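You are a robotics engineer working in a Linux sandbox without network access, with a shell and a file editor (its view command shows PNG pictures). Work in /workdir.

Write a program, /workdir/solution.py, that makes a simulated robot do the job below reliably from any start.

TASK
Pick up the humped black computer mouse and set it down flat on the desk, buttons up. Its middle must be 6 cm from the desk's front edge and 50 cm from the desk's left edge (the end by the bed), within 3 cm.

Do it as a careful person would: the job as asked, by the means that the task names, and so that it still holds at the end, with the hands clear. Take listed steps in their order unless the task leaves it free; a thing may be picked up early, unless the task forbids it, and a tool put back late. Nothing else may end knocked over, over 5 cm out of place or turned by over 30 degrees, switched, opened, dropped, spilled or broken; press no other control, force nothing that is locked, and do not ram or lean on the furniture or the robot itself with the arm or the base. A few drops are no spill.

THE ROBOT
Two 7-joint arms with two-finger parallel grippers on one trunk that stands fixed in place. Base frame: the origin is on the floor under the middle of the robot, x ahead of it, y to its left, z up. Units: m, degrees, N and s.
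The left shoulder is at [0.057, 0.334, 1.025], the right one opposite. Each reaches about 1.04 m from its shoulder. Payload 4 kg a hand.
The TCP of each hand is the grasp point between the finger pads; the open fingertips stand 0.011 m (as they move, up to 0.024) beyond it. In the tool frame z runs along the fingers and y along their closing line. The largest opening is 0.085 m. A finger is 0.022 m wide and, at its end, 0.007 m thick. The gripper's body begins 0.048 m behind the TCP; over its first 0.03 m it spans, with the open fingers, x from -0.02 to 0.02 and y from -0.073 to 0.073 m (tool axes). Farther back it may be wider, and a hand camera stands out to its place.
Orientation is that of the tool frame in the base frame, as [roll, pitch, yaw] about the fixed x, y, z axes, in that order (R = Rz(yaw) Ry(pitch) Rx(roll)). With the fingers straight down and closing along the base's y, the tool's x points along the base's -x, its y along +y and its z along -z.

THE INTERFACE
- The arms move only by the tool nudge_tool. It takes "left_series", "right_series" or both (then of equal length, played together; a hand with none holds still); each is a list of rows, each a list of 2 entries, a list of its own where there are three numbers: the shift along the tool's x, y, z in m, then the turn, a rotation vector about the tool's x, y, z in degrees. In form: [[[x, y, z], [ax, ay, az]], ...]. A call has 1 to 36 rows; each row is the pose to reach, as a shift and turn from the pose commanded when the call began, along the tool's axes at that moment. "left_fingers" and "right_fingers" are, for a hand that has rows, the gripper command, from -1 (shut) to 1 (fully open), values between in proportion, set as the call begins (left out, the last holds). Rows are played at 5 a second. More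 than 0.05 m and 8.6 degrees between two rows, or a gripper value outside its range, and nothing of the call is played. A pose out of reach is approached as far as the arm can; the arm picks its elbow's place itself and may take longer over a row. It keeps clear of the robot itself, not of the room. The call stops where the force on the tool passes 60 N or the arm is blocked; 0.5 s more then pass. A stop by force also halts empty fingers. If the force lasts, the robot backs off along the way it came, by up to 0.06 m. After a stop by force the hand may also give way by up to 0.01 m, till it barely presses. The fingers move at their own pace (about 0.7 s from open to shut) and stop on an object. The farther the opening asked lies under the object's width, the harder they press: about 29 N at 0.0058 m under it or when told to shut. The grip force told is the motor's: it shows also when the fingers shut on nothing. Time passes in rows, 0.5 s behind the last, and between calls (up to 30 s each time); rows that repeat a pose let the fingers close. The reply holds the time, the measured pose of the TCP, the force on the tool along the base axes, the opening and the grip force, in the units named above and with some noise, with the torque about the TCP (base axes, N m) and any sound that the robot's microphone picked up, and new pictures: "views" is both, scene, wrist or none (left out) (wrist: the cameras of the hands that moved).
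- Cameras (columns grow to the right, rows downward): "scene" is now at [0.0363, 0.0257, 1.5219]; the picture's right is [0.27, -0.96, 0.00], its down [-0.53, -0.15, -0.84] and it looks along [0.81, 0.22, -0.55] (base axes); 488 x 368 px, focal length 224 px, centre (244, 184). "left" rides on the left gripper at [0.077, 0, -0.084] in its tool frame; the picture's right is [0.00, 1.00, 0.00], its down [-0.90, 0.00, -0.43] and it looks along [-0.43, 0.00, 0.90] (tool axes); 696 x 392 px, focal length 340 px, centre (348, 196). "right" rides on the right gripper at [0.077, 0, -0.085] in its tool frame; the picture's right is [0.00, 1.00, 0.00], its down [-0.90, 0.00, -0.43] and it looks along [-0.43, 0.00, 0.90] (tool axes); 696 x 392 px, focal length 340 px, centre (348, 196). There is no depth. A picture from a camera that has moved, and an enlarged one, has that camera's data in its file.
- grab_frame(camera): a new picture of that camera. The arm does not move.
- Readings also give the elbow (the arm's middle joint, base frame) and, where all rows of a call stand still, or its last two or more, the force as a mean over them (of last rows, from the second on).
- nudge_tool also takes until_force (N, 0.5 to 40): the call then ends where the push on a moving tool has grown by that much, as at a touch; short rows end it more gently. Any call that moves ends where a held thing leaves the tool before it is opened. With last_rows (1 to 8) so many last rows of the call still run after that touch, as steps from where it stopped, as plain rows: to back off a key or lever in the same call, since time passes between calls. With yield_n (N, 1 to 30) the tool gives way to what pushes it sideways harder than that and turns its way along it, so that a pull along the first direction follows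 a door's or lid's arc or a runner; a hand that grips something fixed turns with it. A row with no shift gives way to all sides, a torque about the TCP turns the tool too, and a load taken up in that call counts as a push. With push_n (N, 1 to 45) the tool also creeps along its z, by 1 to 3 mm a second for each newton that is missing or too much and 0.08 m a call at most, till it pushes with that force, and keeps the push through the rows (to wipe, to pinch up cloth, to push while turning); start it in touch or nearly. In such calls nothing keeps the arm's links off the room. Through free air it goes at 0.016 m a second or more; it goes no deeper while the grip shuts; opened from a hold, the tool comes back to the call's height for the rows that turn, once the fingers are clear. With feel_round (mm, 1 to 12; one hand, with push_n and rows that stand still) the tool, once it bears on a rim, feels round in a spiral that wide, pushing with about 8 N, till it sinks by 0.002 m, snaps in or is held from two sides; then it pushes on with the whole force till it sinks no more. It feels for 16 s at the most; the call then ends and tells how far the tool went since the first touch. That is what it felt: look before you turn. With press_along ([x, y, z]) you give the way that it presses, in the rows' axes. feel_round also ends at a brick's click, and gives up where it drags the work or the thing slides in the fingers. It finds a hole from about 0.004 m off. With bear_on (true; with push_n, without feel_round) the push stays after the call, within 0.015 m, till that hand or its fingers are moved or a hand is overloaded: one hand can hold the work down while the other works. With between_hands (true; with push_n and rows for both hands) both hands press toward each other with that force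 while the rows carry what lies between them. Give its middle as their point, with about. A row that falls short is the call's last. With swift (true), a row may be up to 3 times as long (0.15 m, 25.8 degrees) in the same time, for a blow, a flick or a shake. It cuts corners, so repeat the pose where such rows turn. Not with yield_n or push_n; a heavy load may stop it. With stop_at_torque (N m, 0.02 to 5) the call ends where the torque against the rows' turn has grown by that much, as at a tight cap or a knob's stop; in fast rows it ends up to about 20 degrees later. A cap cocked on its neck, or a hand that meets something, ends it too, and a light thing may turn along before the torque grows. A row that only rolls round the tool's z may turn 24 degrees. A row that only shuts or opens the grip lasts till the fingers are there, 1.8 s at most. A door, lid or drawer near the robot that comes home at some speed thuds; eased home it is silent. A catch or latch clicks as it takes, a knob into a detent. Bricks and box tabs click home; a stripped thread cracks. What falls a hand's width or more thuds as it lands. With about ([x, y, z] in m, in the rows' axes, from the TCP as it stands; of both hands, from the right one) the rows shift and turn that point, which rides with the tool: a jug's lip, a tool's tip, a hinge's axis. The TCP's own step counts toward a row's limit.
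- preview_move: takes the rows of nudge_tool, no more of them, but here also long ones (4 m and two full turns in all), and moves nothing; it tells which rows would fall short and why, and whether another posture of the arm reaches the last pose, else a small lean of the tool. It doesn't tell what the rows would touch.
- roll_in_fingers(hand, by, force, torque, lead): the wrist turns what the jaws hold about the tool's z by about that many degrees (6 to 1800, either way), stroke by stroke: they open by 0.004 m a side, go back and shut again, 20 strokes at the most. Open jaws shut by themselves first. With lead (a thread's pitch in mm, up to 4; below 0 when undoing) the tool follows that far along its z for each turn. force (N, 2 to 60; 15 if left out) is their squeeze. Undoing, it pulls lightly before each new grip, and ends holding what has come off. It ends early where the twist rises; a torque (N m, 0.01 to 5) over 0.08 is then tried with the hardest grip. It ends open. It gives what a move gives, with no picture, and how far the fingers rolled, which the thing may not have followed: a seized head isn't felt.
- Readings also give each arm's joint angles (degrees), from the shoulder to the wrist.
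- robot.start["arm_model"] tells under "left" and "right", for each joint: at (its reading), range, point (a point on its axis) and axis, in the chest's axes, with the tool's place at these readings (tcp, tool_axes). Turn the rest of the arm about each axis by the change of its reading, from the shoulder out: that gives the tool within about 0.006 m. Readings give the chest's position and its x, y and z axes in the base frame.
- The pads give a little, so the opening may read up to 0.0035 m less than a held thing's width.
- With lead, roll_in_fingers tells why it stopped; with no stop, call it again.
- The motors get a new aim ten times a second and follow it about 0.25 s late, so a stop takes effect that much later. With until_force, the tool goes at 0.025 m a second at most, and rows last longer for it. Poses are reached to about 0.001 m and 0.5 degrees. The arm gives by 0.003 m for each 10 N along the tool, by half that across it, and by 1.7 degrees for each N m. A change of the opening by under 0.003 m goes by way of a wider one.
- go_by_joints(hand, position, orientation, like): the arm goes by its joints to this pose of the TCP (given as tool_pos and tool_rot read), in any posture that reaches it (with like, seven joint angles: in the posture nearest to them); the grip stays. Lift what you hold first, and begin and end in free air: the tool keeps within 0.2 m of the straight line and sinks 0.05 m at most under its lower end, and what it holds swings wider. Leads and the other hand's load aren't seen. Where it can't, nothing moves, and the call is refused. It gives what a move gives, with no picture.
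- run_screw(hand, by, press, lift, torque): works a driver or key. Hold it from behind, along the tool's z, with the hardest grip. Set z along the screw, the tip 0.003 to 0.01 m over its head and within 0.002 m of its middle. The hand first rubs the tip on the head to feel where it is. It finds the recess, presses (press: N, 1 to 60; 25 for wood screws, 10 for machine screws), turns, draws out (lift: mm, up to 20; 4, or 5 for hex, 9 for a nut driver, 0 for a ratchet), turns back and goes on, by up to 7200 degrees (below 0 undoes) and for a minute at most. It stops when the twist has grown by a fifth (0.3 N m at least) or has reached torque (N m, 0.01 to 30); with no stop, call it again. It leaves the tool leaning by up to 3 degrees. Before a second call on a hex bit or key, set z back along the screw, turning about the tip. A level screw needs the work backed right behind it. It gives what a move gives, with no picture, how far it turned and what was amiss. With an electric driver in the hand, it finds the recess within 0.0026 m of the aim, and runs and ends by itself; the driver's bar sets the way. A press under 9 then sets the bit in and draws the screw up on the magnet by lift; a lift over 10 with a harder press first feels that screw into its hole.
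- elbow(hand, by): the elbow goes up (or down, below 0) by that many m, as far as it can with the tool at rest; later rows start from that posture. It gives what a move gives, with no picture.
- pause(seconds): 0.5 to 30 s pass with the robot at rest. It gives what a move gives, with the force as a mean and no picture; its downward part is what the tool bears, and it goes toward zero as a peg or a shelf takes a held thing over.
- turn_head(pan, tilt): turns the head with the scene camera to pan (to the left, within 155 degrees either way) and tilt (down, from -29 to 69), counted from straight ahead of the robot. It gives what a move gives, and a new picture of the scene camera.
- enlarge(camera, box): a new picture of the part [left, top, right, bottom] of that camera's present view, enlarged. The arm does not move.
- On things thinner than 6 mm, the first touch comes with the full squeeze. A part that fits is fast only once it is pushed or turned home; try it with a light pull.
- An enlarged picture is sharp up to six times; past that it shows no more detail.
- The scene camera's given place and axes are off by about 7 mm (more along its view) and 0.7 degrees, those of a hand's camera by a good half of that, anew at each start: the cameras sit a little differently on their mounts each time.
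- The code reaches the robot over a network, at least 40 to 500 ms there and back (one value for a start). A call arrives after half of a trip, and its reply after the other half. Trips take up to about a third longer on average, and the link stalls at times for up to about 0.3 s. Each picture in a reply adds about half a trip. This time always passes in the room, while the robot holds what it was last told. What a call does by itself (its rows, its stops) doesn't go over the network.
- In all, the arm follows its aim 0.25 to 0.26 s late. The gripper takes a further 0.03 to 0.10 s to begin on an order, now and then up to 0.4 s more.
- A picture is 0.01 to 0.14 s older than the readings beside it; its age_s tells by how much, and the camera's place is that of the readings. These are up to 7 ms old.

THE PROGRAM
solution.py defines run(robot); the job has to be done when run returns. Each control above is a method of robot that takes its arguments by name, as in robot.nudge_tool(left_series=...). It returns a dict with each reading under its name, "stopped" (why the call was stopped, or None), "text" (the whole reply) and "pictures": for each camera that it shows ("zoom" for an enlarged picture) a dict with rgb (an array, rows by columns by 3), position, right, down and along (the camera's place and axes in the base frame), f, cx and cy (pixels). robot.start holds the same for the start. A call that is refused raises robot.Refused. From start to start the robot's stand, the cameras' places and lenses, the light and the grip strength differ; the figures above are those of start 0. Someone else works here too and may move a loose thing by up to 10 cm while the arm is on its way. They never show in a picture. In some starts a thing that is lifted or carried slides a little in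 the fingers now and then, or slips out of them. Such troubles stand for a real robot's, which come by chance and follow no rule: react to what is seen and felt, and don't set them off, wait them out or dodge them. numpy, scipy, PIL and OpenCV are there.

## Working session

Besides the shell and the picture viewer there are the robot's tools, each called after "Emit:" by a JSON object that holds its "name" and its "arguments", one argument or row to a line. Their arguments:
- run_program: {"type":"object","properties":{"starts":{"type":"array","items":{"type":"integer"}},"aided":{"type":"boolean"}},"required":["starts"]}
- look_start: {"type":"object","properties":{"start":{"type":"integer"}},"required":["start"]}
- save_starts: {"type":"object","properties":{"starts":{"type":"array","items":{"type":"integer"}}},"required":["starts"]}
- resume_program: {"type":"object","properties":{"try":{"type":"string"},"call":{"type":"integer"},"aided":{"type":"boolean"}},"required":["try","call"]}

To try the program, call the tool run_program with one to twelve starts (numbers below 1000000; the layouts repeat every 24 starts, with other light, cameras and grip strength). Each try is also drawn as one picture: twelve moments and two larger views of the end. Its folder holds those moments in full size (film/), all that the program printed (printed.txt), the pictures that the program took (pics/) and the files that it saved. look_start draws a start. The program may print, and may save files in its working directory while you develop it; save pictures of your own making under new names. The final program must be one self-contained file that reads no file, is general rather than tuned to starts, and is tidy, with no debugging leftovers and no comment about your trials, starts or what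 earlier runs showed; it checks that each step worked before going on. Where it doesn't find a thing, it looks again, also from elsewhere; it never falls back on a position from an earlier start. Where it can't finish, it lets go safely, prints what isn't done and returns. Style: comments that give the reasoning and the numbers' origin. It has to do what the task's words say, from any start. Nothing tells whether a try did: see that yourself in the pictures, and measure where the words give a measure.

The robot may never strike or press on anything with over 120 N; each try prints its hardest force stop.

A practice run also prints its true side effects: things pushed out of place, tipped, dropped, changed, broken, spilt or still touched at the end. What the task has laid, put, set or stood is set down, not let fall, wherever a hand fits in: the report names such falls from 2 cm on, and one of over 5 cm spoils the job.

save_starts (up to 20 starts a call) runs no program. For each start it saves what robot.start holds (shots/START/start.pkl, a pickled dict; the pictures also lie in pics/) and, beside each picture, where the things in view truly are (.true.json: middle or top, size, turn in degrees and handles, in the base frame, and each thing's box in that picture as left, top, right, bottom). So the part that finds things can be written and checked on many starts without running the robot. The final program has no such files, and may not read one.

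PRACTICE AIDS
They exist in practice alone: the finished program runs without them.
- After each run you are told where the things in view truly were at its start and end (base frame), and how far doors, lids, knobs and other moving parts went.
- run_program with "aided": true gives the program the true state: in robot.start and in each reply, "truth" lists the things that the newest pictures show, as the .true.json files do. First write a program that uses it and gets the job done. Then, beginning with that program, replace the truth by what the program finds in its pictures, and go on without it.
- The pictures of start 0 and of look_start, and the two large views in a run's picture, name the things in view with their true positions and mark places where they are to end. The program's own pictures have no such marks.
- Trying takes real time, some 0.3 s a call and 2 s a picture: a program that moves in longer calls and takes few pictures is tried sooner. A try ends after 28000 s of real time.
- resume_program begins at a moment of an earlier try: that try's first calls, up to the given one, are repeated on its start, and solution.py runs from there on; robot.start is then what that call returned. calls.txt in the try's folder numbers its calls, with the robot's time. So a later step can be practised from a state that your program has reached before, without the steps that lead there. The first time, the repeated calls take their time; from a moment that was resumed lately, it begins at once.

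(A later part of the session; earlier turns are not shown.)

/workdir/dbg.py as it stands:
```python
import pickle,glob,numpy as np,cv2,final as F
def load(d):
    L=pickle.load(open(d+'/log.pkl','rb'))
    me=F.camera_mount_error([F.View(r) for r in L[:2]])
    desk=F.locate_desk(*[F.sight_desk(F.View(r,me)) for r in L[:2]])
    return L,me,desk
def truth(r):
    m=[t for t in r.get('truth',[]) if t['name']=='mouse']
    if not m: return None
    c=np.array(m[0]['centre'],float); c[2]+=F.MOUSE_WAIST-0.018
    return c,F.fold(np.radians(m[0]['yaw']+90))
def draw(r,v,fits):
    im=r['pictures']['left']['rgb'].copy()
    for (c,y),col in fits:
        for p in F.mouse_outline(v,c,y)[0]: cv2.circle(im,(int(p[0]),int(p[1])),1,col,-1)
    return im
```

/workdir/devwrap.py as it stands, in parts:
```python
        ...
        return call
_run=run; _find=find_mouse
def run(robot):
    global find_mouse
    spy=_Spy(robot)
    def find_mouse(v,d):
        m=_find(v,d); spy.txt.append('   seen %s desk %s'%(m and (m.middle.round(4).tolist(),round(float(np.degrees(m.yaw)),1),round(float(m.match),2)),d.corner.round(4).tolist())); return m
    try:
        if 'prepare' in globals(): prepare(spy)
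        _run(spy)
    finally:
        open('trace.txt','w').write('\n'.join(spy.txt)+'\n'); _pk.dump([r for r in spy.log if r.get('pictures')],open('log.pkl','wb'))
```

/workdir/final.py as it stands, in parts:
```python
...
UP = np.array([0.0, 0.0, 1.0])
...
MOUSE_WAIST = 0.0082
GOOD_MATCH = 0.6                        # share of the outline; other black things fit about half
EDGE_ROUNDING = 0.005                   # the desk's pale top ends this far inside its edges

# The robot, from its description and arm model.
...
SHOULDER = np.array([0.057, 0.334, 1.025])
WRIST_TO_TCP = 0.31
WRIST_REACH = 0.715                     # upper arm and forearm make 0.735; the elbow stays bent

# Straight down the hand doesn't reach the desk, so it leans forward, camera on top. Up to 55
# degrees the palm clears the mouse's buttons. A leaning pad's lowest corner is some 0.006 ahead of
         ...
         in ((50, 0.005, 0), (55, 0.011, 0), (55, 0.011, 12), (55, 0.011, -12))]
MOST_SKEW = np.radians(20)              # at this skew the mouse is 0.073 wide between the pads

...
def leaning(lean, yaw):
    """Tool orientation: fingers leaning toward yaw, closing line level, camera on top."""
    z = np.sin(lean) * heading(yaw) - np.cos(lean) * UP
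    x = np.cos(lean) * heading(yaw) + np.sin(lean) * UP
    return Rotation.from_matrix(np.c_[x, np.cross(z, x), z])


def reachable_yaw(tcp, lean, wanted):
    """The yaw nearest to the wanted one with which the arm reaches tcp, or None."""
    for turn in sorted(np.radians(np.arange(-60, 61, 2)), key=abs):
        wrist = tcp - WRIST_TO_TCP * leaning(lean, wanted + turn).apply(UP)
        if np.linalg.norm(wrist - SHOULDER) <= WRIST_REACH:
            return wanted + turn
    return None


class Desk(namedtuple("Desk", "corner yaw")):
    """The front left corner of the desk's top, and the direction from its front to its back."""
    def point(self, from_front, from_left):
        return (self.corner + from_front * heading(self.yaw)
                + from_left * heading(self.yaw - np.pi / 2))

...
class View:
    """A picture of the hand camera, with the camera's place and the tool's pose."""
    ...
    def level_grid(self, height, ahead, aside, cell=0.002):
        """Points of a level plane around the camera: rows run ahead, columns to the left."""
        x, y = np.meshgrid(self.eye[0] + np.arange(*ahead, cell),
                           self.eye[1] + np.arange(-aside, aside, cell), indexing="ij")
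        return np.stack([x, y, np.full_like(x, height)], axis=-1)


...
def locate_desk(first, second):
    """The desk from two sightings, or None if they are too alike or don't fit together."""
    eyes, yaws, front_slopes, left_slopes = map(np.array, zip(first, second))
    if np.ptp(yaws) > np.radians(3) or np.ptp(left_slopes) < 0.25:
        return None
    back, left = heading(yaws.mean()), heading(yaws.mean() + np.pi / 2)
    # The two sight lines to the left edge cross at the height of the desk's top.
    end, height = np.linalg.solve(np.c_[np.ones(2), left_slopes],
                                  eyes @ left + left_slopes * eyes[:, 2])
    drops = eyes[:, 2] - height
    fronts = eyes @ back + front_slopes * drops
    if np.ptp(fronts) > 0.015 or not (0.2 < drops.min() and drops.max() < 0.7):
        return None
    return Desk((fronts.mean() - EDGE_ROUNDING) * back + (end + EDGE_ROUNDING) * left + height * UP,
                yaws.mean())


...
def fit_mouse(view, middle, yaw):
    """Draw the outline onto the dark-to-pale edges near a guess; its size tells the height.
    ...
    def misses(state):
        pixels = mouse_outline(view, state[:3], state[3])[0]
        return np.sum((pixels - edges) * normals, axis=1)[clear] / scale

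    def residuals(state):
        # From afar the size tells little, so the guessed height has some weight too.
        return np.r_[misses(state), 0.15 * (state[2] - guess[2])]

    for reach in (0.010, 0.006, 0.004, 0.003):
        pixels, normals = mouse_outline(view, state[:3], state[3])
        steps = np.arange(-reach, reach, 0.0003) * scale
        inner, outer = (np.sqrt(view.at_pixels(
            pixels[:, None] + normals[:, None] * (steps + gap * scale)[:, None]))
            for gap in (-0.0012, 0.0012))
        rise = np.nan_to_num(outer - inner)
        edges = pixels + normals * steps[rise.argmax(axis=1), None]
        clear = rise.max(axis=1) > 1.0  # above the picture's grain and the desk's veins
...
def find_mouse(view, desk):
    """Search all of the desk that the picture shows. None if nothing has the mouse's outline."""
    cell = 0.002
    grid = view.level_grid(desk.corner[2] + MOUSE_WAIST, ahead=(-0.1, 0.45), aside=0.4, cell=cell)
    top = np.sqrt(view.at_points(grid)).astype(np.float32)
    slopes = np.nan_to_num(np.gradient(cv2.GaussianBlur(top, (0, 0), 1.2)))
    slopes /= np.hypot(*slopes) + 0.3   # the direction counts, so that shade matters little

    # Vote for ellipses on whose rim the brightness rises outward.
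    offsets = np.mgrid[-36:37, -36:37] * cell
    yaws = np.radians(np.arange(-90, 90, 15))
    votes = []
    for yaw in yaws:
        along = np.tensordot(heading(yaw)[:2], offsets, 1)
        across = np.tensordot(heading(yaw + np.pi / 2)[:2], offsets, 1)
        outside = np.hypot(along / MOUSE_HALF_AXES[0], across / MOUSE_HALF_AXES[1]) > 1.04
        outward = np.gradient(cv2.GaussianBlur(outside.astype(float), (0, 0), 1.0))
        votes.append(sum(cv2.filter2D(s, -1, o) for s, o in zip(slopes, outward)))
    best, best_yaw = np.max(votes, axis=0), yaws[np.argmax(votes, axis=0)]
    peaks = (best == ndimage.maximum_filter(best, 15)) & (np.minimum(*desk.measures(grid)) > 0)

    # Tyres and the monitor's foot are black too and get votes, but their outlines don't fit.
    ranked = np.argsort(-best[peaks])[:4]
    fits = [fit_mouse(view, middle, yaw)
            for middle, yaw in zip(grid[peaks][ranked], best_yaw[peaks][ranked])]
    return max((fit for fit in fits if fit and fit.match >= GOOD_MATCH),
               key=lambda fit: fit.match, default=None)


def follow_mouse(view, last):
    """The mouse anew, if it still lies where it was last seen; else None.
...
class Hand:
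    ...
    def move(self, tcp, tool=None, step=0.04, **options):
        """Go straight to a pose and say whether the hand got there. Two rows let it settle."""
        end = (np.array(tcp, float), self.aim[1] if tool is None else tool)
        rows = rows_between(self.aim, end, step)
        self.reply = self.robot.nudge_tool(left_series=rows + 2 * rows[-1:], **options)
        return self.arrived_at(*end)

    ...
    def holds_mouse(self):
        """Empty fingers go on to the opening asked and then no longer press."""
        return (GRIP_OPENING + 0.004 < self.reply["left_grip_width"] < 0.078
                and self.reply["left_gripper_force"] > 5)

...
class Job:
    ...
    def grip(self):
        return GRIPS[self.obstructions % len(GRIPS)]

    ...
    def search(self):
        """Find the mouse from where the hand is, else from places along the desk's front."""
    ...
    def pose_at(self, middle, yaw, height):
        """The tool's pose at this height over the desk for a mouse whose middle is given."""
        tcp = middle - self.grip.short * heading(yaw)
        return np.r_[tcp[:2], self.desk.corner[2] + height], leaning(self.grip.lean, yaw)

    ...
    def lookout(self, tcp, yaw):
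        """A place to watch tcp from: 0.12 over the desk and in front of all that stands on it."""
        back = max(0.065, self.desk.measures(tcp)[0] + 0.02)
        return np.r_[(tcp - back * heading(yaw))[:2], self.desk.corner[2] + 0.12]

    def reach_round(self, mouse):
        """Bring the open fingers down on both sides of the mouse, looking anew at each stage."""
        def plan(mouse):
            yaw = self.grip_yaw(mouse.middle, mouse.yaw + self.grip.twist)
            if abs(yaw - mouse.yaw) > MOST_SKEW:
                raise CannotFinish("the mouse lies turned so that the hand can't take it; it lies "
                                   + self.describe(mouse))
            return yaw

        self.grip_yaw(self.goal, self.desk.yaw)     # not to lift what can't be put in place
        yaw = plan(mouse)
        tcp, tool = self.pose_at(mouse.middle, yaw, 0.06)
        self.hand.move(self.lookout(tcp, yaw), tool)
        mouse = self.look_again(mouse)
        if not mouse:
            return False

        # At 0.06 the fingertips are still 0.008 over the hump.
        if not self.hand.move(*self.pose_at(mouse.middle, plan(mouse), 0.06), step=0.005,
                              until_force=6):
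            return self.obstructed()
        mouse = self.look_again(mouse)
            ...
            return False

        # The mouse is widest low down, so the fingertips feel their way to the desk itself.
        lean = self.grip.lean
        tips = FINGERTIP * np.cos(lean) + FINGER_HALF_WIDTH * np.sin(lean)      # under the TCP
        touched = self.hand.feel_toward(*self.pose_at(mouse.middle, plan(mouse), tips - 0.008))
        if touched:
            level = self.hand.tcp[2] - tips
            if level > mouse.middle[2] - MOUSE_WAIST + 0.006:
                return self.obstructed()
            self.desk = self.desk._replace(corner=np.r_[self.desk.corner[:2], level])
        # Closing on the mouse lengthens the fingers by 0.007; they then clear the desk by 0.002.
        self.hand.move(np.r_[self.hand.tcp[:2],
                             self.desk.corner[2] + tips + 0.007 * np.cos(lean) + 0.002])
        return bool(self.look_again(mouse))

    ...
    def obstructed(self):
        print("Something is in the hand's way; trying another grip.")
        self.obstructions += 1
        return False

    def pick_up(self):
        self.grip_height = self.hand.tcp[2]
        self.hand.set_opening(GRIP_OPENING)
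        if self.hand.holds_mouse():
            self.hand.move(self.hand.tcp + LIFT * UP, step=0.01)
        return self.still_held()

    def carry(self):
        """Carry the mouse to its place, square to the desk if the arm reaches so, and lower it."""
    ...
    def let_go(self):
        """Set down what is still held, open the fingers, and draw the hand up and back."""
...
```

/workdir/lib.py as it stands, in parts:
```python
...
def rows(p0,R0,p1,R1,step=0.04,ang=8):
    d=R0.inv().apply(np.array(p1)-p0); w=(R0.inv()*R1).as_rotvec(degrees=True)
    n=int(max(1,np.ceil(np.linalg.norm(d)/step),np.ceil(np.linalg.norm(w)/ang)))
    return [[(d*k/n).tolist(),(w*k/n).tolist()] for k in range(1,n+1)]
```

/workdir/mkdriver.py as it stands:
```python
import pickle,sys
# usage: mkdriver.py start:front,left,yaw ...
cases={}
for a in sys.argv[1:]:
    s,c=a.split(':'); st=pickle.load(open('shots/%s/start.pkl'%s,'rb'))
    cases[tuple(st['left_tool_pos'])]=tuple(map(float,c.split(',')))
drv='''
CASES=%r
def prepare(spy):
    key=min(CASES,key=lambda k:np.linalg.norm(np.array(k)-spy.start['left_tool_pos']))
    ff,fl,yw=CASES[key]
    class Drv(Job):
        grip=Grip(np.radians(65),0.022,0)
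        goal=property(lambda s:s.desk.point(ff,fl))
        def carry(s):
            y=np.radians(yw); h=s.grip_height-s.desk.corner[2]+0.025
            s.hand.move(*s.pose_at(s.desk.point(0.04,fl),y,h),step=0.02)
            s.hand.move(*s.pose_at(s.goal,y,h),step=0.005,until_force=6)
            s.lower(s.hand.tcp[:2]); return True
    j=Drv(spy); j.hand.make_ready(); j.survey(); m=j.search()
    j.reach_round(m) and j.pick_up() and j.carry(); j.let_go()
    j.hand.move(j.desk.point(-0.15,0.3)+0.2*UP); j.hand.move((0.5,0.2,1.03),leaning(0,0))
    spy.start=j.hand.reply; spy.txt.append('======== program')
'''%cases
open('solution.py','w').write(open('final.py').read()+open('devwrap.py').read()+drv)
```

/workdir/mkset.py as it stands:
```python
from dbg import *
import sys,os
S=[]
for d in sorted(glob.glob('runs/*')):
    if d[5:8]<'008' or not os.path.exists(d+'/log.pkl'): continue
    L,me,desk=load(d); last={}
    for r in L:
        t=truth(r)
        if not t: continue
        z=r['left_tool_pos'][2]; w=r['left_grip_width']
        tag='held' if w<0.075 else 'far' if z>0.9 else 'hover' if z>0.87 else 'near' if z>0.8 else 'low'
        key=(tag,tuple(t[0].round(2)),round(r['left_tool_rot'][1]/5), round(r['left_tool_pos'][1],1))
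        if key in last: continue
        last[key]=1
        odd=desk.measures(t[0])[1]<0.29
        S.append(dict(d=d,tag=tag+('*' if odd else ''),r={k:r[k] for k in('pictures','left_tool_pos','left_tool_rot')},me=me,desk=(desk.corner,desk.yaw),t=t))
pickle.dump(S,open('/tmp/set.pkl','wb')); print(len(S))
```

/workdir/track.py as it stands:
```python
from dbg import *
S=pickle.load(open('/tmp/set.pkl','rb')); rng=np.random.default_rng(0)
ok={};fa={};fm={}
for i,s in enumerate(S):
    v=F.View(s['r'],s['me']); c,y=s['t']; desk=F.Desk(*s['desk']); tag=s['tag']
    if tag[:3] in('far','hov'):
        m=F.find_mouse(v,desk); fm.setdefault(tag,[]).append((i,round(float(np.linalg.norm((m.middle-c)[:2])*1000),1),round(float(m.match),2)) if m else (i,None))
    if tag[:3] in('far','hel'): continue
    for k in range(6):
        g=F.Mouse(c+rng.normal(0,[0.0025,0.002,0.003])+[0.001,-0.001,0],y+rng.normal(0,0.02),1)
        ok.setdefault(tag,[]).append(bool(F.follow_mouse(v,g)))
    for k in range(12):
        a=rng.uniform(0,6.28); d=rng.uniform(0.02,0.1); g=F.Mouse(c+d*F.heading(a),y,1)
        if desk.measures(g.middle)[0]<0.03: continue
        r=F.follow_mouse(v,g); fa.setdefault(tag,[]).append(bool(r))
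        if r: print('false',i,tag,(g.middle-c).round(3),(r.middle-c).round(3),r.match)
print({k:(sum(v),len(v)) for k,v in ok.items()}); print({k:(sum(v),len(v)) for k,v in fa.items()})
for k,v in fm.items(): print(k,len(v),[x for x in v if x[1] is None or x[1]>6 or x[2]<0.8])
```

```bash
cd /workdir && cat > conv.py <<'E'
from dbg import *
import types
S=pickle.load(open('/tmp/set.pkl','rb')); src=open('final.py').read()
V={'base':[],
 'reach':[('(0.010, 0.006, 0.004, 0.003)','(0.014, 0.010, 0.006, 0.004, 0.003)')],
 'prior':[('0.15 * (state[2] - guess[2])','(0.15 if reach<0.005 else 3) * (state[2] - guess[2])')],
 'hump':[('view.level_grid(desk.corner[2] + MOUSE_WAIST, ahead=(-0.1','view.level_grid(desk.corner[2] + 0.014, ahead=(-0.1')],
 'six':[('[:4]','[:7]')],
 'more':[('(0.010, 0.006, 0.004, 0.003)','(0.010, 0.010, 0.006, 0.006, 0.004, 0.003)')],
}
for name,reps in V.items():
    s2=src
    for a,b in reps: assert a in s2; s2=s2.replace(a,b)
    M=types.ModuleType('m'); exec(s2,M.__dict__); bad=[]
    for i,s in enumerate(S):
        if s['tag'][:3]!='far' and s['tag']!='hover*': continue
        v=M.View(s['r'],s['me']); c,y=s['t']; m=M.find_mouse(v,M.Desk(*s['desk']))
        e=m and round(float(np.linalg.norm((m.middle-c)[:2])*1000),1)
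        if not m or e>8 or m.match<0.75: bad.append((i,e,m and round(float(m.match),2)))
    print(name,bad)
E
python3 conv.py
```

```text
base [(0, None, None), (25, 24.3, 0.6), (32, None, None), (39, None, None), (100, None, None), (105, 3.9, 0.66), (110, None, None), (127, None, None), (128, 4.0, 0.68)]
reach [(0, 22.9, 0.66), (25, None, None), (32, None, None), (39, None, None), (100, None, None), (105, 3.8, 0.66), (110, None, None), (127, 1.0, 0.74), (128, 4.1, 0.66)]
prior [(0, 24.8, 0.62), (25, None, None), (32, None, None), (39, None, None), (100, None, None), (105, 3.9, 0.66), (110, None, None), (127, 1.0, 0.72), (128, 3.9, 0.69)]
hump [(32, None, None), (105, 3.7, 0.67), (127, None, None), (128, 4.0, 0.69)]
six [(0, None, None), (25, 24.3, 0.6), (32, None, None), (39, None, None), (100, None, None), (105, 3.9, 0.66), (110, None, None), (127, None, None), (128, 4.0, 0.68)]
more [(0, 17.2, 0.66), (25, None, None), (32, None, None), (39, 31.1, 0.63), (100, None, None), (105, 3.8, 0.66), (110, None, None), (127, 1.0, 0.74), (128, 4.0, 0.68)]
```

```bash
cd /workdir && python3 - <<'E'
s=open('conv.py').read()
a=s.index("V={"); b=s.index("for name")
s=s[:a]+'''H=lambda h:('view.level_grid(desk.corner[2] + MOUSE_WAIST, ahead=(-0.1','view.level_grid(desk.corner[2] + %s, ahead=(-0.1'%h)
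MORE=('(0.010, 0.006, 0.004, 0.003)','(0.010, 0.010, 0.006, 0.004, 0.003)')
V={'h14more':[H(.014),MORE],'h18':[H(.018)],'h18more':[H(.018),MORE],
 'h14more1.1':[H(.014),MORE,('> 1.04','> 1.1')],
 'h14more1.1b':[H(.014),MORE,('> 1.04','> 1.1'),('(0, 0), 1.0))','(0, 0), 1.8))')],
 'more1.1b':[MORE,('> 1.04','> 1.1'),('(0, 0), 1.0))','(0, 0), 1.8))')],
}
'''+s[b:]
s=s.replace("if s['tag'][:3]!='far' and s['tag']!='hover*'","if s['tag'][:3] not in('far','hov')")
open('conv.py','w').write(s)
E
python3 conv.py
```

```text
h14more [(32, None, None), (105, 3.7, 0.67), (127, 1.0, 0.74), (128, 4.0, 0.71)]
h18 [(105, 3.6, 0.67), (128, 4.2, 0.67)]
h18more [(105, 3.6, 0.68), (127, 1.0, 0.74), (128, 4.0, 0.7)]
h14more1.1 [(105, 3.6, 0.67), (127, 0.9, 0.74), (128, 4.0, 0.7)]
h14more1.1b [(105, 3.6, 0.67), (127, 0.9, 0.74), (128, 4.2, 0.67)]
more1.1b [(105, 3.9, 0.67), (127, 1.0, 0.74), (128, 4.0, 0.69)]
```

```bash
cd /workdir && python3 - <<'E'
s=open('final.py').read()
def rep(a,b):
    global s
    assert s.count(a)==1,a
    s=s.replace(a,b)
rep('(0.010, 0.006, 0.004, 0.003)','(0.010, 0.010, 0.006, 0.004, 0.003)')
rep('''    # Vote for ellipses on whose rim the brightness rises outward.
''','''    # Vote for ellipses on whose rim the brightness rises outward. The rim is soft and a tenth too
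    # large, since the hump spreads the outline when it is seen aslant.
''')
rep('> 1.04','> 1.1'); rep('(0, 0), 1.0))','(0, 0), 1.8))')
rep('''EDGE_ROUNDING = 0.005                   # the desk's pale top ends this far inside its edges
''','''SHADED_RIM = 0.007                      # the desk's rounded left edge faces away from the lamp
''')
rep('''    return Desk((fronts.mean() - EDGE_ROUNDING) * back + (end + EDGE_ROUNDING) * left + height * UP,
                yaws.mean())
''','''    return Desk(fronts.mean() * back + (end + SHADED_RIM) * left + height * UP, yaws.mean())
''')
a=s.index('# Straight down the hand'); b=s.index('MOST_SKEW =')
s=s[:a]+'''# Straight down the hand doesn't reach the desk, so it leans forward, camera on top. At 50 degrees
# the palm clears the mouse's buttons. A leaning pad's lowest corner is some 0.005 ahead of the TCP,
# so the TCP stays that much short of the mouse's middle. The second grip is for tight places: it
# keeps the camera 0.045 and the fingers 0.017 further from the monitor and what lies behind.
Grip = namedtuple("Grip", "lean short")
GRIPS = Grip(np.radians(50), 0.005), Grip(np.radians(65), 0.022)
MOST_YAW = np.radians(50)               # turned further, the wrist would be over the desk's things
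'''+s[b:]
rep('''        wrist = tcp - WRIST_TO_TCP * leaning(lean, wanted + turn).apply(UP)
        if np.linalg.norm(wrist - SHOULDER) <= WRIST_REACH:
            return wanted + turn
''','''        yaw = wanted + turn
        wrist = tcp - WRIST_TO_TCP * leaning(lean, yaw).apply(UP)
        if abs(yaw) <= MOST_YAW and np.linalg.norm(wrist - SHOULDER) <= WRIST_REACH:
            return yaw
''')
rep('mouse.yaw + self.grip.twist','mouse.yaw')
rep('''        self.hand.move(self.lookout(tcp, yaw), tool)
        mouse''','''        if not self.hand.move(self.lookout(tcp, yaw), tool):
            return self.obstructed()
        mouse''')
open('final.py','w').write(s)
d=open('mkdriver.py').read().replace('Grip(np.radians(65),0.022,0)','Grip(np.radians(65),0.022)')
open('mkdriver.py','w').write(d)
w=open('devwrap.py').read()
w=w.replace('_run=run; _find=find_mouse','_run=run; _find=find_mouse; _follow=follow_mouse').replace('global find_mouse','global find_mouse, follow_mouse')
w=w.replace('    try:\n','''    def follow_mouse(v,l):
        m=_follow(v,l); spy.txt.append('   seen %s desk follow'%(m and (m.middle.round(4).tolist(),round(float(np.degrees(m.yaw)),1),round(float(m.match),2)),)); return m
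    try:
''')
open('devwrap.py','w').write(w)
E
python3 mkset.py; python3 track.py; python3 mkdriver.py 1:0.08,0.225,0 3:0.065,0.25,20 5:0.06,0.24,-35 6:0.06,0.43,30 && python3 -c "import solution"
```

```text
132
{'hover': (198, 198), 'near': (108, 108), 'low': (108, 108), 'hover*': (18, 18), 'near*': (18, 18), 'low*': (18, 18)}
{'hover': (0, 244), 'near': (0, 125), 'low': (0, 128), 'hover*': (0, 29), 'near*': (0, 19), 'low*': (0, 27)}
far 34 [(32, 6.7, 0.93), (46, 6.4, 0.9), (74, 6.9, 0.93), (115, 7.1, 0.87)]
hover 33 []
far* 6 [(105, 3.9, 0.67), (106, 3.6, 0.78), (127, 1.0, 0.74), (128, 4.0, 0.69)]
hover* 3 [(107, 2.0, 0.77), (129, 1.7, 0.79)]
```

Emit:
{"name": "run_program", "arguments": {
  "starts": [1,3,5,6],
  "aided": true
}}

```text
start 1: the program ran to its end; ended at 107 s after 55 calls; force stops 0; side effects: none; picture: runs/011_start1/film.png
truly, at the start (base frame, m): mouse middle [0.775, 0.08, 0.778], turned -90.0 degrees; desk top [0.85, -0.2, 0.76], turned -90.0 degrees; mouse button middle [0.749, 0.068, 0.79], slid to -0.0 (shut 0.0, open 0.002); 27 mm gear middle [0.8, -0.279, 0.764], turned 132.0 degrees; connector pin middle [0.803, -0.217, 0.763], turned 10.0 degrees; connector pin middle [0.793, -0.314, 0.763], turned 10.0 degrees; connector pin middle [0.812, -0.322, 0.763], turned 10.0 degrees; model truck front left wheel middle [0.859, -0.184, 0.81], turned to -0.0 degrees (shut 0.0, open 360.0); 22 mm gear middle [0.826, -0.302, 0.764], turned 123.0 degrees
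truly, at the end (base frame, m): mouse middle [0.787, -0.104, 0.778], turned -90.0 degrees; desk top [0.85, -0.2, 0.76], turned -90.0 degrees; mouse button middle [0.761, -0.116, 0.79], slid to -0.0 (shut 0.0, open 0.002); model truck front left wheel middle [0.859, -0.184, 0.81], turned to -0.0 degrees (shut 0.0, open 360.0); connector pin middle [0.803, -0.217, 0.763], turned 10.0 degrees; connector pin middle [0.833, -0.239, 0.763], turned 107.0 degrees; memory stick middle [0.85, 0.023, 0.765], turned -12.0 degrees; 27 mm gear middle [0.8, -0.279, 0.764], turned 132.0 degrees; connector pin middle [0.926, -0.146, 0.763], turned 125.0 degrees; connector pin middle [0.793, -0.314, 0.763], turned 10.0 degrees; 22 mm gear middle [0.826, -0.302, 0.764], turned 123.0 degrees; 32 mm gear middle [0.873, -0.271, 0.764], turned 121.0 degrees; connector pin middle [0.812, -0.322, 0.763], turned 10.0 degrees; 20 mm holed beam middle [0.866, -0.304, 0.764], turned 164.0 degrees; 30 mm holed beam middle [0.822, -0.347, 0.764], turned -69.0 degrees; 17 mm gear middle [0.852, -0.333, 0.764], turned 10.0 degrees
truly, parts that move: mouse button slides from 0 (shut) to 2 (open) mm: -0 at the start, -0 to 0.5 on the way, -0 at the end; model truck front left wheel turns from 0 (shut) to 360 (open) degrees: -0 at the start, -0 to -0 on the way, -0 at the end; model truck front right wheel turns from 0 (shut) to 360 (open) degrees: -0 at the start, -0 to -0 on the way, -0 at the end; computer power button slides from 0 (shut) to 3 (open) mm: -0 at the start, -0 to -0 on the way, -0 at the end
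The mouse is not in the fingers; picking it up again.
Done: the mouse lies flat, 5.8 cm from the front edge and 50.2 cm from the left edge.

start 3: the program ran to its end; ended at 129 s after 64 calls; force stops 0; side effects: none; picture: runs/011_start3/film.png
truly, at the start (base frame, m): mouse middle [0.825, 0.13, 0.778], turned -90.0 degrees; desk top [0.9, -0.15, 0.76], turned -90.0 degrees; mouse button middle [0.799, 0.118, 0.79], slid to -0.0 (shut 0.0, open 0.002); connector pin middle [0.843, -0.264, 0.763], turned 10.0 degrees; 27 mm gear middle [0.85, -0.229, 0.764], turned 132.0 degrees; connector pin middle [0.853, -0.167, 0.763], turned 10.0 degrees; connector pin middle [0.862, -0.272, 0.763], turned 10.0 degrees
truly, at the end (base frame, m): mouse middle [0.838, -0.052, 0.778], turned -88.0 degrees; desk top [0.9, -0.15, 0.76], turned -90.0 degrees; mouse button middle [0.812, -0.065, 0.79], slid to -0.0 (shut 0.0, open 0.002); model truck front left wheel middle [0.909, -0.134, 0.81], turned to -0.0 degrees (shut 0.0, open 360.0); connector pin middle [0.853, -0.167, 0.763], turned 10.0 degrees; connector pin middle [0.883, -0.189, 0.763], turned 107.0 degrees; memory stick middle [0.9, 0.073, 0.765], turned -12.0 degrees; 27 mm gear middle [0.85, -0.229, 0.764], turned 132.0 degrees; connector pin middle [0.976, -0.096, 0.763], turned 125.0 degrees; connector pin middle [0.843, -0.264, 0.763], turned 10.0 degrees; 22 mm gear middle [0.876, -0.252, 0.764], turned 123.0 degrees; 32 mm gear middle [0.923, -0.221, 0.764], turned 121.0 degrees; connector pin middle [0.862, -0.272, 0.763], turned 10.0 degrees; 20 mm holed beam middle [0.916, -0.254, 0.764], turned 164.0 degrees; 30 mm holed beam middle [0.872, -0.297, 0.764], turned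 -69.0 degrees; 17 mm gear middle [0.902, -0.283, 0.764], turned 10.0 degrees
truly, parts that move: mouse button slides from 0 (shut) to 2 (open) mm: -0 at the start, -0 to -0 on the way, -0 at the end; model truck front left wheel turns from 0 (shut) to 360 (open) degrees: -0 at the start, -0 to -0 on the way, -0 at the end; model truck front right wheel turns from 0 (shut) to 360 (open) degrees: -0 at the start, -0 to -0 on the way, -0 at the end; computer power button slides from 0 (shut) to 3 (open) mm: -0 at the start, -0 to -0 on the way, -0 at the end
Something is in the hand's way; trying another grip.
Something is in the hand's way; trying another grip.
Something is in the hand's way; trying another grip.
Done: the mouse lies flat, 5.9 cm from the front edge and 50.0 cm from the left edge.

start 5: the program ran to its end; ended at 87 s after 43 calls; force stops 0; side effects: none; picture: runs/011_start5/film.png
truly, at the start (base frame, m): mouse middle [0.825, 0.08, 0.778], turned -90.0 degrees; desk top [0.9, -0.2, 0.76], turned -90.0 degrees; mouse button middle [0.799, 0.068, 0.79], slid to -0.0 (shut 0.0, open 0.002)
truly, at the end (base frame, m): mouse middle [0.839, -0.101, 0.778], turned -91.0 degrees; desk top [0.9, -0.2, 0.76], turned -90.0 degrees; mouse button middle [0.813, -0.112, 0.79], slid to -0.0 (shut 0.0, open 0.002); model truck front left wheel middle [0.909, -0.184, 0.81], turned to -0.0 degrees (shut 0.0, open 360.0); connector pin middle [0.853, -0.217, 0.763], turned 10.0 degrees; memory stick middle [0.9, 0.023, 0.765], turned -12.0 degrees; connector pin middle [0.883, -0.239, 0.763], turned 107.0 degrees; 27 mm gear middle [0.85, -0.279, 0.764], turned 132.0 degrees; connector pin middle [0.976, -0.146, 0.763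], turned 125.0 degrees; connector pin middle [0.843, -0.314, 0.763], turned 10.0 degrees; 22 mm gear middle [0.876, -0.302, 0.764], turned 123.0 degrees; 32 mm gear middle [0.923, -0.271, 0.764], turned 121.0 degrees; connector pin middle [0.862, -0.322, 0.763], turned 10.0 degrees; 20 mm holed beam middle [0.916, -0.304, 0.764], turned 164.0 degrees; 30 mm holed beam middle [0.872, -0.347, 0.764], turned -69.0 degrees; model truck front right wheel middle [1.047, -0.127, 0.81], turned to -0.0 degrees (shut 0.0, open 360.0)
truly, parts that move: mouse button slides from 0 (shut) to 2 (open) mm: -0 at the start, -0 to -0 on the way, -0 at the end; model truck front left wheel turns from 0 (shut) to 360 (open) degrees: -0 at the start, -0 to -0 on the way, -0 at the end; model truck front right wheel turns from 0 (shut) to 360 (open) degrees: -0 at the start, -0 to -0 on the way, -0 at the end; computer power button slides from 0 (shut) to 3 (open) mm: -0 at the start, -0 to -0 on the way, -0 at the end
Done: the mouse lies flat, 5.8 cm from the front edge and 50.1 cm from the left edge.

start 6: the program ran to its end; ended at 95 s after 46 calls; force stops 0; side effects: none; picture: runs/011_start6/film.png
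truly, at the start (base frame, m): mouse middle [0.825, 0.13, 0.778], turned -90.0 degrees; desk top [0.9, -0.15, 0.76], turned -90.0 degrees; connector pin middle [0.843, -0.264, 0.763], turned 10.0 degrees; 27 mm gear middle [0.85, -0.229, 0.764], turned 132.0 degrees; connector pin middle [0.853, -0.167, 0.763], turned 10.0 degrees; connector pin middle [0.862, -0.272, 0.763], turned 10.0 degrees; mouse button middle [0.799, 0.118, 0.79], slid to -0.0 (shut 0.0, open 0.002); 40 mm holed beam middle [0.86, -0.323, 0.764], turned 153.0 degrees; 22 mm gear middle [0.876, -0.252, 0.764], turned 123.0 degrees; 30 mm holed beam middle [0.872, -0.297, 0.764], turned -69.0 degrees; connector pin middle [0.883, -0.189, 0.763], turned 107.0 degrees
truly, at the end (base frame, m): mouse middle [0.843, -0.05, 0.778], turned -86.0 degrees; desk top [0.9, -0.15, 0.76], turned -90.0 degrees; mouse button middle [0.818, -0.064, 0.79], slid to -0.0 (shut 0.0, open 0.002); model truck front left wheel middle [0.909, -0.134, 0.81], turned to -0.0 degrees (shut 0.0, open 360.0); connector pin middle [0.853, -0.167, 0.763], turned 10.0 degrees; memory stick middle [0.9, 0.073, 0.765], turned -12.0 degrees; connector pin middle [0.883, -0.189, 0.763], turned 107.0 degrees; 27 mm gear middle [0.85, -0.229, 0.764], turned 132.0 degrees; connector pin middle [0.976, -0.096, 0.763], turned 125.0 degrees; connector pin middle [0.843, -0.264, 0.763], turned 10.0 degrees; 22 mm gear middle [0.876, -0.252, 0.764], turned 123.0 degrees; 32 mm gear middle [0.923, -0.221, 0.764], turned 121.0 degrees; connector pin middle [0.862, -0.272, 0.763], turned 10.0 degrees; 20 mm holed beam middle [0.916, -0.254, 0.764], turned 164.0 degrees; model truck front right wheel middle [1.048, -0.077, 0.81], turned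 to -0.0 degrees (shut 0.0, open 360.0); 30 mm holed beam middle [0.872, -0.297, 0.764], turned -69.0 degrees
truly, parts that move: mouse button slides from 0 (shut) to 2 (open) mm: -0 at the start, -0 to -0 on the way, -0 at the end; model truck front left wheel turns from 0 (shut) to 360 (open) degrees: -0 at the start, -0 to -0 on the way, -0 at the end; model truck front right wheel turns from 0 (shut) to 360 (open) degrees: -0 at the start, -0 to -0 on the way, -0 at the end; computer power button slides from 0 (shut) to 3 (open) mm: -0 at the start, -0 to -0 on the way, -0 at the end
Done: the mouse lies flat, 6.0 cm from the front edge and 50.0 cm from the left edge.
```

```bash
cd /workdir && echo "--- 3"; sed -n '/========/,$p' runs/011_start3/trace.txt | grep -v grab | sed -n 5,24p | sed 's/stopped in row/ROW/; s/(left hand): the force on the tool changed by as muc//' | cut -c1-250; echo "--- 1";  cat runs/011_start1/trace.txt | grep -v grab | sed -n '12,16p;24,42p' | sed 's/J\[[^]]*\]//; s/stopped in row/ROW/; s/(left hand): the force on the tool changed by as muc//' | cut -c1-250
```

```text
--- 3
   seen ([0.8518, 0.1966, 0.7672], 16.4, 0.69) desk [0.7861, 0.4485, 0.7604]
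nudge {} t55.1 [0.7664, 0.1711, 0.8797] [180.0, -50.1, 16.5] F[0.3, -0.2, 0.6] w0.0851 g0.0 J[10.5, 51.4, -25.5, 87.7, -81.5, -46.2, 64.8]  [([0.848, 0.198, 0.778], -70.0, 0)]
   seen ([0.8484, 0.1967, 0.7704], 17.8, 0.69) desk follow
nudge {'until_force': 6} t60.7 [0.8433, 0.1952, 0.8193] [-179.9, -50.0, 17.5] F[0.0, -0.3, -0.2] w0.0851 g0.1 J[9.2, 62.9, -22.6, 72.5, -81.7, -41.7, 71.0]  [([0.848, 0.198, 0.778], -70.0, 0)]
   seen ([0.8536, 0.1996, 0.7604], 15.2, 0.44) desk follow
nudge {'until_force': 4} t65.6 [0.848, 0.1974, 0.7754] [180.0, -49.9, 15.6] F[0.2, 1.3, 0.5] w0.0851 g0.3 J[9.2, 66.9, -20.5, 72.2, -75.7, -38.5, 65.7] ROW 18  [([0.848, 0.198, 0.778], -70.0, 0)]
nudge {} t68.1 [0.7657, 0.1749, 0.8802] [-180.0, -50.0, 15.6] F[-0.7, 0.3, 0.7] w0.0851 g0.1 J[11.1, 50.3, -23.0, 88.8, -81.6, -43.5, 64.3]  [([0.848, 0.198, 0.778], -70.0, 0)]
   seen ([0.8483, 0.1966, 0.7695], 17.5, 0.77) desk [0.7861, 0.4485, 0.7604]
nudge {} t70.6 [0.7654, 0.1708, 0.8804] [179.5, -65.0, 17.9] F[-0.3, 0.0, 0.1] w0.0851 g0.1 J[16.3, 55.3, -20.5, 94.9, -60.2, -58.9, 39.4]  [([0.848, 0.198, 0.778], -70.0, 0)]
   seen ([0.8487, 0.1972, 0.7693], 17.1, 0.77) desk follow
nudge {'until_force': 6} t75.7 [0.8277, 0.1912, 0.8196] [179.5, -64.9, 17.5] F[0.1, 0.1, 0.1] w0.0851 g0.0 J[14.0, 64.9, -17.1, 83.6, -54.9, -53.2, 39.3]  [([0.848, 0.198, 0.778], -70.0, 0)]
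   seen ([0.8554, 0.1996, 0.7608], 14.7, 0.46) desk follow
nudge {'until_force': 4} t80.4 [0.8331, 0.194, 0.7747] [-180.0, -65.2, 14.9] F[0.2, -0.2, 0.7] w0.0851 g0.1 J[13.1, 70.2, -16.5, 82.3, -48.0, -53.5, 34.8] ROW 18  [([0.848, 0.198, 0.778], -70.0, 0)]
nudge {} t82.9 [0.7651, 0.1771, 0.8801] [-180.0, -65.2, 14.9] F[-0.2, 0.7, 0.1] w0.0851 g0.0 J[15.1, 54.5, -19.5, 97.6, -55.8, -57.1, 37.0]  [([0.848, 0.198, 0.778], -70.0, 0)]
   seen ([0.8487, 0.1971, 0.7688], 17.2, 0.77) desk [0.7861, 0.4485, 0.7604]
nudge {} t85.5 [0.7666, 0.1721, 0.88] [-180.0, -49.9, 16.8] F[0.4, -0.6, 0.3] w0.0851 g0.2 J[11.9, 50.8, -22.9, 87.6, -83.2, -44.7, 64.9]  [([0.848, 0.198, 0.778], -70.0, 0)]
   seen ([0.8481, 0.1969, 0.7712], 17.8, 0.73) desk follow
nudge {'until_force': 6} t91.2 [0.8438, 0.1955, 0.8196] [-179.9, -49.9, 17.3] F[0.4, -0.7, 0.4] w0.0851 g0.1 J[10.1, 62.4, -20.3, 72.5, -83.2, -40.1, 71.1]  [([0.848, 0.198, 0.778], -70.0, 0)]
   seen ([0.8532, 0.1983, 0.7604], 16.8, 0.44) desk follow
nudge {'until_force': 4} t96.0 [0.8482, 0.1965, 0.7755] [-180.0, -49.9, 16.8] F[0.0, 0.3, 0.7] w0.0851 g0.9 J[10.7, 66.8, -18.3, 71.2, -78.7, -38.2, 66.0] ROW 18  [([0.848, 0.198, 0.778], -70.0, 0)]
--- 1
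nudge {'left_fingers': 0.2705882352941178} t27.4 [0.7528, 0.0798, 0.7792] [-179.7, -65.1, -0.6] F[-0.1, 1.0, 0.1] w0.0642 g29.7   [([0.775, 0.08, 0.778], -90.0, 0)]
nudge {} t29.5 [0.7526, 0.08, 0.8192] [-179.8, -65.0, -0.5] F[0.9, -0.1, -0.6] w0.0642 g30.1   [([0.775, 0.08, 0.818], -90.0, 0)]
nudge {} t32.0 [0.7499, 0.1722, 0.8078] [179.0, -65.4, 0.8] F[-0.1, -0.6, 1.1] w0.0544 g0.1  ROW 7 (left hand): the held thing left the tool; the comman [([0.766, 0.161, 0.778], -86.0, 0)]
nudge {'until_force': 6} t34.8 [0.7895, 0.1715, 0.806] [179.3, -65.1, 0.3] F[-0.3, -0.2, 3.2] w0.0544 g0.9   [([0.791, 0.163, 0.778], -81.0, 0)]
nudge {'until_force': 3} t36.2 [0.79, 0.1713, 0.8059] [179.5, -65.3, 0.0] F[-0.3, -0.5, 1.1] w0.0544 g0.5  ROW 3 h [([0.79, 0.164, 0.778], -81.0, 0)]
nudge {} t52.5 [0.5999, 0.1206, 1.0199] [180.0, -45.0, -0.2] F[-0.3, -0.2, 0.1] w0.0853 g0.1   [([0.79, 0.164, 0.778], -81.0, 0)]
   seen ([0.7925, 0.1621, 0.7621], 6.8, 0.82) desk [0.7343, 0.3988, 0.757]
nudge {} t57.2 [0.7111, 0.1531, 0.8763] [-179.8, -49.9, 6.5] F[-0.6, -0.2, -0.7] w0.0853 g0.0   [([0.79, 0.164, 0.778], -81.0, 0)]
   seen ([0.7899, 0.1628, 0.7674], 7.4, 0.82) desk follow
nudge {'until_force': 6} t62.6 [0.785, 0.1628, 0.8169] [-179.9, -49.9, 7.0] F[0.1, -0.6, -0.3] w0.0853 g0.1   [([0.79, 0.164, 0.778], -81.0, 0)]
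   seen ([0.7897, 0.1638, 0.7692], 6.8, 0.59) desk follow
nudge {'until_force': 4} t67.2 [0.785, 0.1638, 0.7753] [-180.0, -50.2, 6.8] F[-0.9, 1.0, 0.6] w0.0853 g0.6  ROW 17  [([0.79, 0.164, 0.778], -81.0, 0)]
nudge {} t68.7 [0.784, 0.164, 0.7817] [-180.0, -50.2, 6.8] F[-0.8, 0.0, 0.3] w0.0853 g0.1   [([0.79, 0.164, 0.778], -81.0, 0)]
   seen ([0.792, 0.163, 0.7657], 8.2, 0.64) desk follow
nudge {'left_fingers': 0.2705882352941178} t70.5 [0.7838, 0.164, 0.7822] [179.9, -49.8, 6.9] F[1.5, -0.8, 0.6] w0.0659 g34.0   [([0.79, 0.165, 0.778], -81.0, 0)]
nudge {} t72.7 [0.7847, 0.1631, 0.822] [-180.0, -49.8, 6.8] F[-0.1, 0.3, -1.0] w0.0543 g0.1  ROW 7 (left hand): the held thing left the tool; the comman [([0.789, 0.166, 0.778], -75.0, 0)]
nudge {'left_fingers': 1.0} t74.1 [0.7848, 0.1631, 0.8221] [-180.0, -49.8, 6.8] F[-0.4, -0.7, -1.1] w0.0854 g0.1   [([0.789, 0.166, 0.778], -75.0, 0)]
nudge {} t76.2 [0.7115, 0.1541, 0.8805] [-180.0, -49.8, 6.8] F[0.1, 0.0, 0.2] w0.0854 g0.0   [([0.789, 0.166, 0.778], -75.0, 0)]
   seen ([0.7893, 0.1649, 0.7679], 13.2, 0.9) desk [0.7343, 0.3988, 0.7598]
nudge {} t78.5 [0.7133, 0.1471, 0.8804] [179.7, -49.9, 13.3] F[0.1, -0.7, -0.3] w0.0854 g0.1   [([0.789, 0.166, 0.778], -75.0, 0)]
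   seen ([0.789, 0.1645, 0.7685], 13.1, 0.91) desk follow
nudge {'until_force': 6} t83.9 [0.7837, 0.1638, 0.8197] [179.7, -49.9, 13.3] F[-0.2, 0.0, -0.7] w0.0854 g0.1   [([0.789, 0.166, 0.778], -75.0, 0)]
   seen ([0.7903, 0.1655, 0.7663], 13.9, 0.56) desk follow
nudge {'until_force': 4} t88.7 [0.7853, 0.1643, 0.7753] [-180.0, -50.0, 13.7] F[-1.0, 1.2, 0.0] w0.0854 g0.7  ROW 18  [([0.789, 0.166, 0.778], -75.0, 0)]
```

```bash
cd /workdir && python3 mkset.py && cat > prior.py <<'E'
from dbg import *
import types
S=pickle.load(open('/tmp/set.pkl','rb')); src=open('final.py').read()
np.set_printoptions(suppress=True,linewidth=200)
for w in (0.15,0.4,1.0):
    M=types.ModuleType('m'); exec(src.replace('0.15 * (state[2]','%s * (state[2]'%w),M.__dict__); rows={}; up=[]
    for s in S:
        v=M.View(s['r'],s['me']); c,y=s['t']
        m=M.fit_mouse(v,c+[0.001,-0.001,0.002],y+0.02)
        rows.setdefault(s['tag'].strip('*'),[]).append([*((m.middle-c)*1000),np.degrees(m.yaw-y),m.match] if m else [99,99,99,99,0])
        if s['tag']=='hover':
            d=M.Desk(s['desk'][0]*[1,1,0]+[0,0,0.74],s['desk'][1]); m=M.find_mouse(v,d); up.append(round((m.middle[2]-0.7482)*1000) if m else None)
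    print(w,'20mm higher reads',up)
    for k in sorted(rows):
        E=np.array(rows[k]); print('  %-7s'%k,len(E),'mean',E.mean(0).round(1),'max',np.abs(E).max(0)[:4].round(1),'minq',E[:,4].min().round(2))
E
python3 prior.py
```

```text
186
0.15 20mm higher reads [24, 25, 22, 23, 22, 21, 23, 22, 24, 24, 22, 24, 23, 25, 22, 23, 23, 24, 23, 24, 21, 21, 22, 22, 23, 24, 25, 25, 22, 23, 22, 23, 22, 22, 22, 22, 21, 25, 25, 23, 21, 23]
  far     56 mean [ 1.6 -2.2  0.2 -0.2  0.9] max [ 7.2  6.7 10.6  3.7] minq 0.67
  held    18 mean [ 1.6 -0.6  1.4 -0.5  0.6] max [4.1 1.1 3.2 1.4] minq 0.52
  hover   51 mean [-0.3 -0.8  2.6 -0.3  0.9] max [1.6 1.9 5.8 2.9] minq 0.71
  low     30 mean [ 2.7 -0.5 -1.1 -0.5  0.6] max [6.  2.8 6.2 5.2] minq 0.46
  near    31 mean [ 1.6 -0.5 -0.6 -0.4  0.7] max [7.3 2.1 7.2 5.6] minq 0.4
0.4 20mm higher reads [24, 25, 22, 22, 22, 21, 23, 22, 23, 24, 22, 24, 23, 25, 22, 23, 23, 24, 23, 24, 21, 21, 22, 22, 23, 24, 25, 25, 22, 23, 22, 23, 22, 22, 22, 22, 21, 25, 25, 23, 21, 22]
  far     56 mean [ 1.5 -2.2  0.4 -0.2  0.9] max [7.  6.3 8.8 3.7] minq 0.66
  held    18 mean [ 1.6 -0.6  1.4 -0.5  0.6] max [4.1 1.1 3.  1.3] minq 0.51
  hover   51 mean [-0.3 -0.8  2.6 -0.3  0.9] max [1.6 1.9 5.7 2.9] minq 0.69
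  low     30 mean [ 2.5 -0.5 -1.  -0.5  0.6] max [6.  2.7 5.9 5.2] minq 0.47
  near    31 mean [ 1.5 -0.5 -0.3 -0.4  0.7] max [7.2 2.1 7.  5.7] minq 0.4
1.0 20mm higher reads [23, 25, 22, 22, 22, 21, 22, 22, 23, 24, 22, 23, 23, 24, 22, 23, 23, 23, 22, 24, 21, 21, 21, 22, 23, 24, 25, 25, 22, 22, 22, 23, 22, 21, 22, 22, 21, 25, 25, 23, 21, 22]
  far     56 mean [ 1.2 -2.   0.8 -0.2  0.9] max [6.  5.5 6.3 3.1] minq 0.67
  held    18 mean [ 1.5 -0.6  1.6 -0.6  0.6] max [4.1 1.1 2.6 1.3] minq 0.52
  hover   51 mean [-0.2 -0.8  2.5 -0.3  0.9] max [1.6 1.9 5.5 3. ] minq 0.7
  low     30 mean [ 2.4 -0.5 -0.8 -0.5  0.7] max [5.8 2.6 5.6 4.9] minq 0.46
  near    31 mean [ 1.4 -0.5  0.  -0.4  0.7] max [6.8 1.8 6.5 5.1] minq 0.44
```

```bash
cd /workdir && python3 - <<'E'
s=open('final.py').read()
def rep(a,b):
    global s
    assert s.count(a)==1,a
    s=s.replace(a,b)
rep('''        # From afar the size tells little, so the guessed height has some weight too.
        return np.r_[misses(state), 0.15 * (state[2] - guess[2])]
''','''        # From afar the size tells little, so the guessed height counts as one more point.
        return np.r_[misses(state), state[2] - guess[2]]
''')
rep('''            if level > mouse.middle[2] - MOUSE_WAIST + 0.006:
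                return self.obstructed()
''','''            # The pictures give the desk's height to about 0.004; well above that is something else.
            if level > self.desk.corner[2] + 0.007:
                return self.obstructed()
''')
open('final.py','w').write(s)
d=open('mkdriver.py').read()
d=d.replace("+0.025","+0.04").replace("""            s.hand.move(*s.pose_at(s.goal,y,h),step=0.005,until_force=6)
""","""            if not s.hand.holds_mouse(): return False
            s.hand.move(*s.pose_at(s.goal,y,h),step=0.005,until_force=6)
            if not s.hand.holds_mouse(): return False
""").replace("j.reach_round(m) and j.pick_up() and j.carry(); j.let_go()","""for _ in range(3):
        ok=j.reach_round(m) and j.pick_up() and j.carry(); j.let_go()
        if ok: break
        m=j.search()""")
open('mkdriver.py','w').write(d)
E
python3 mkdriver.py 0:0.09,0.422,0 2:0.08,0.225,0 3:0.06,0.38,0 7:0.035,0.29,-45 && python3 -c "import solution"
```

```text
(no output)
```

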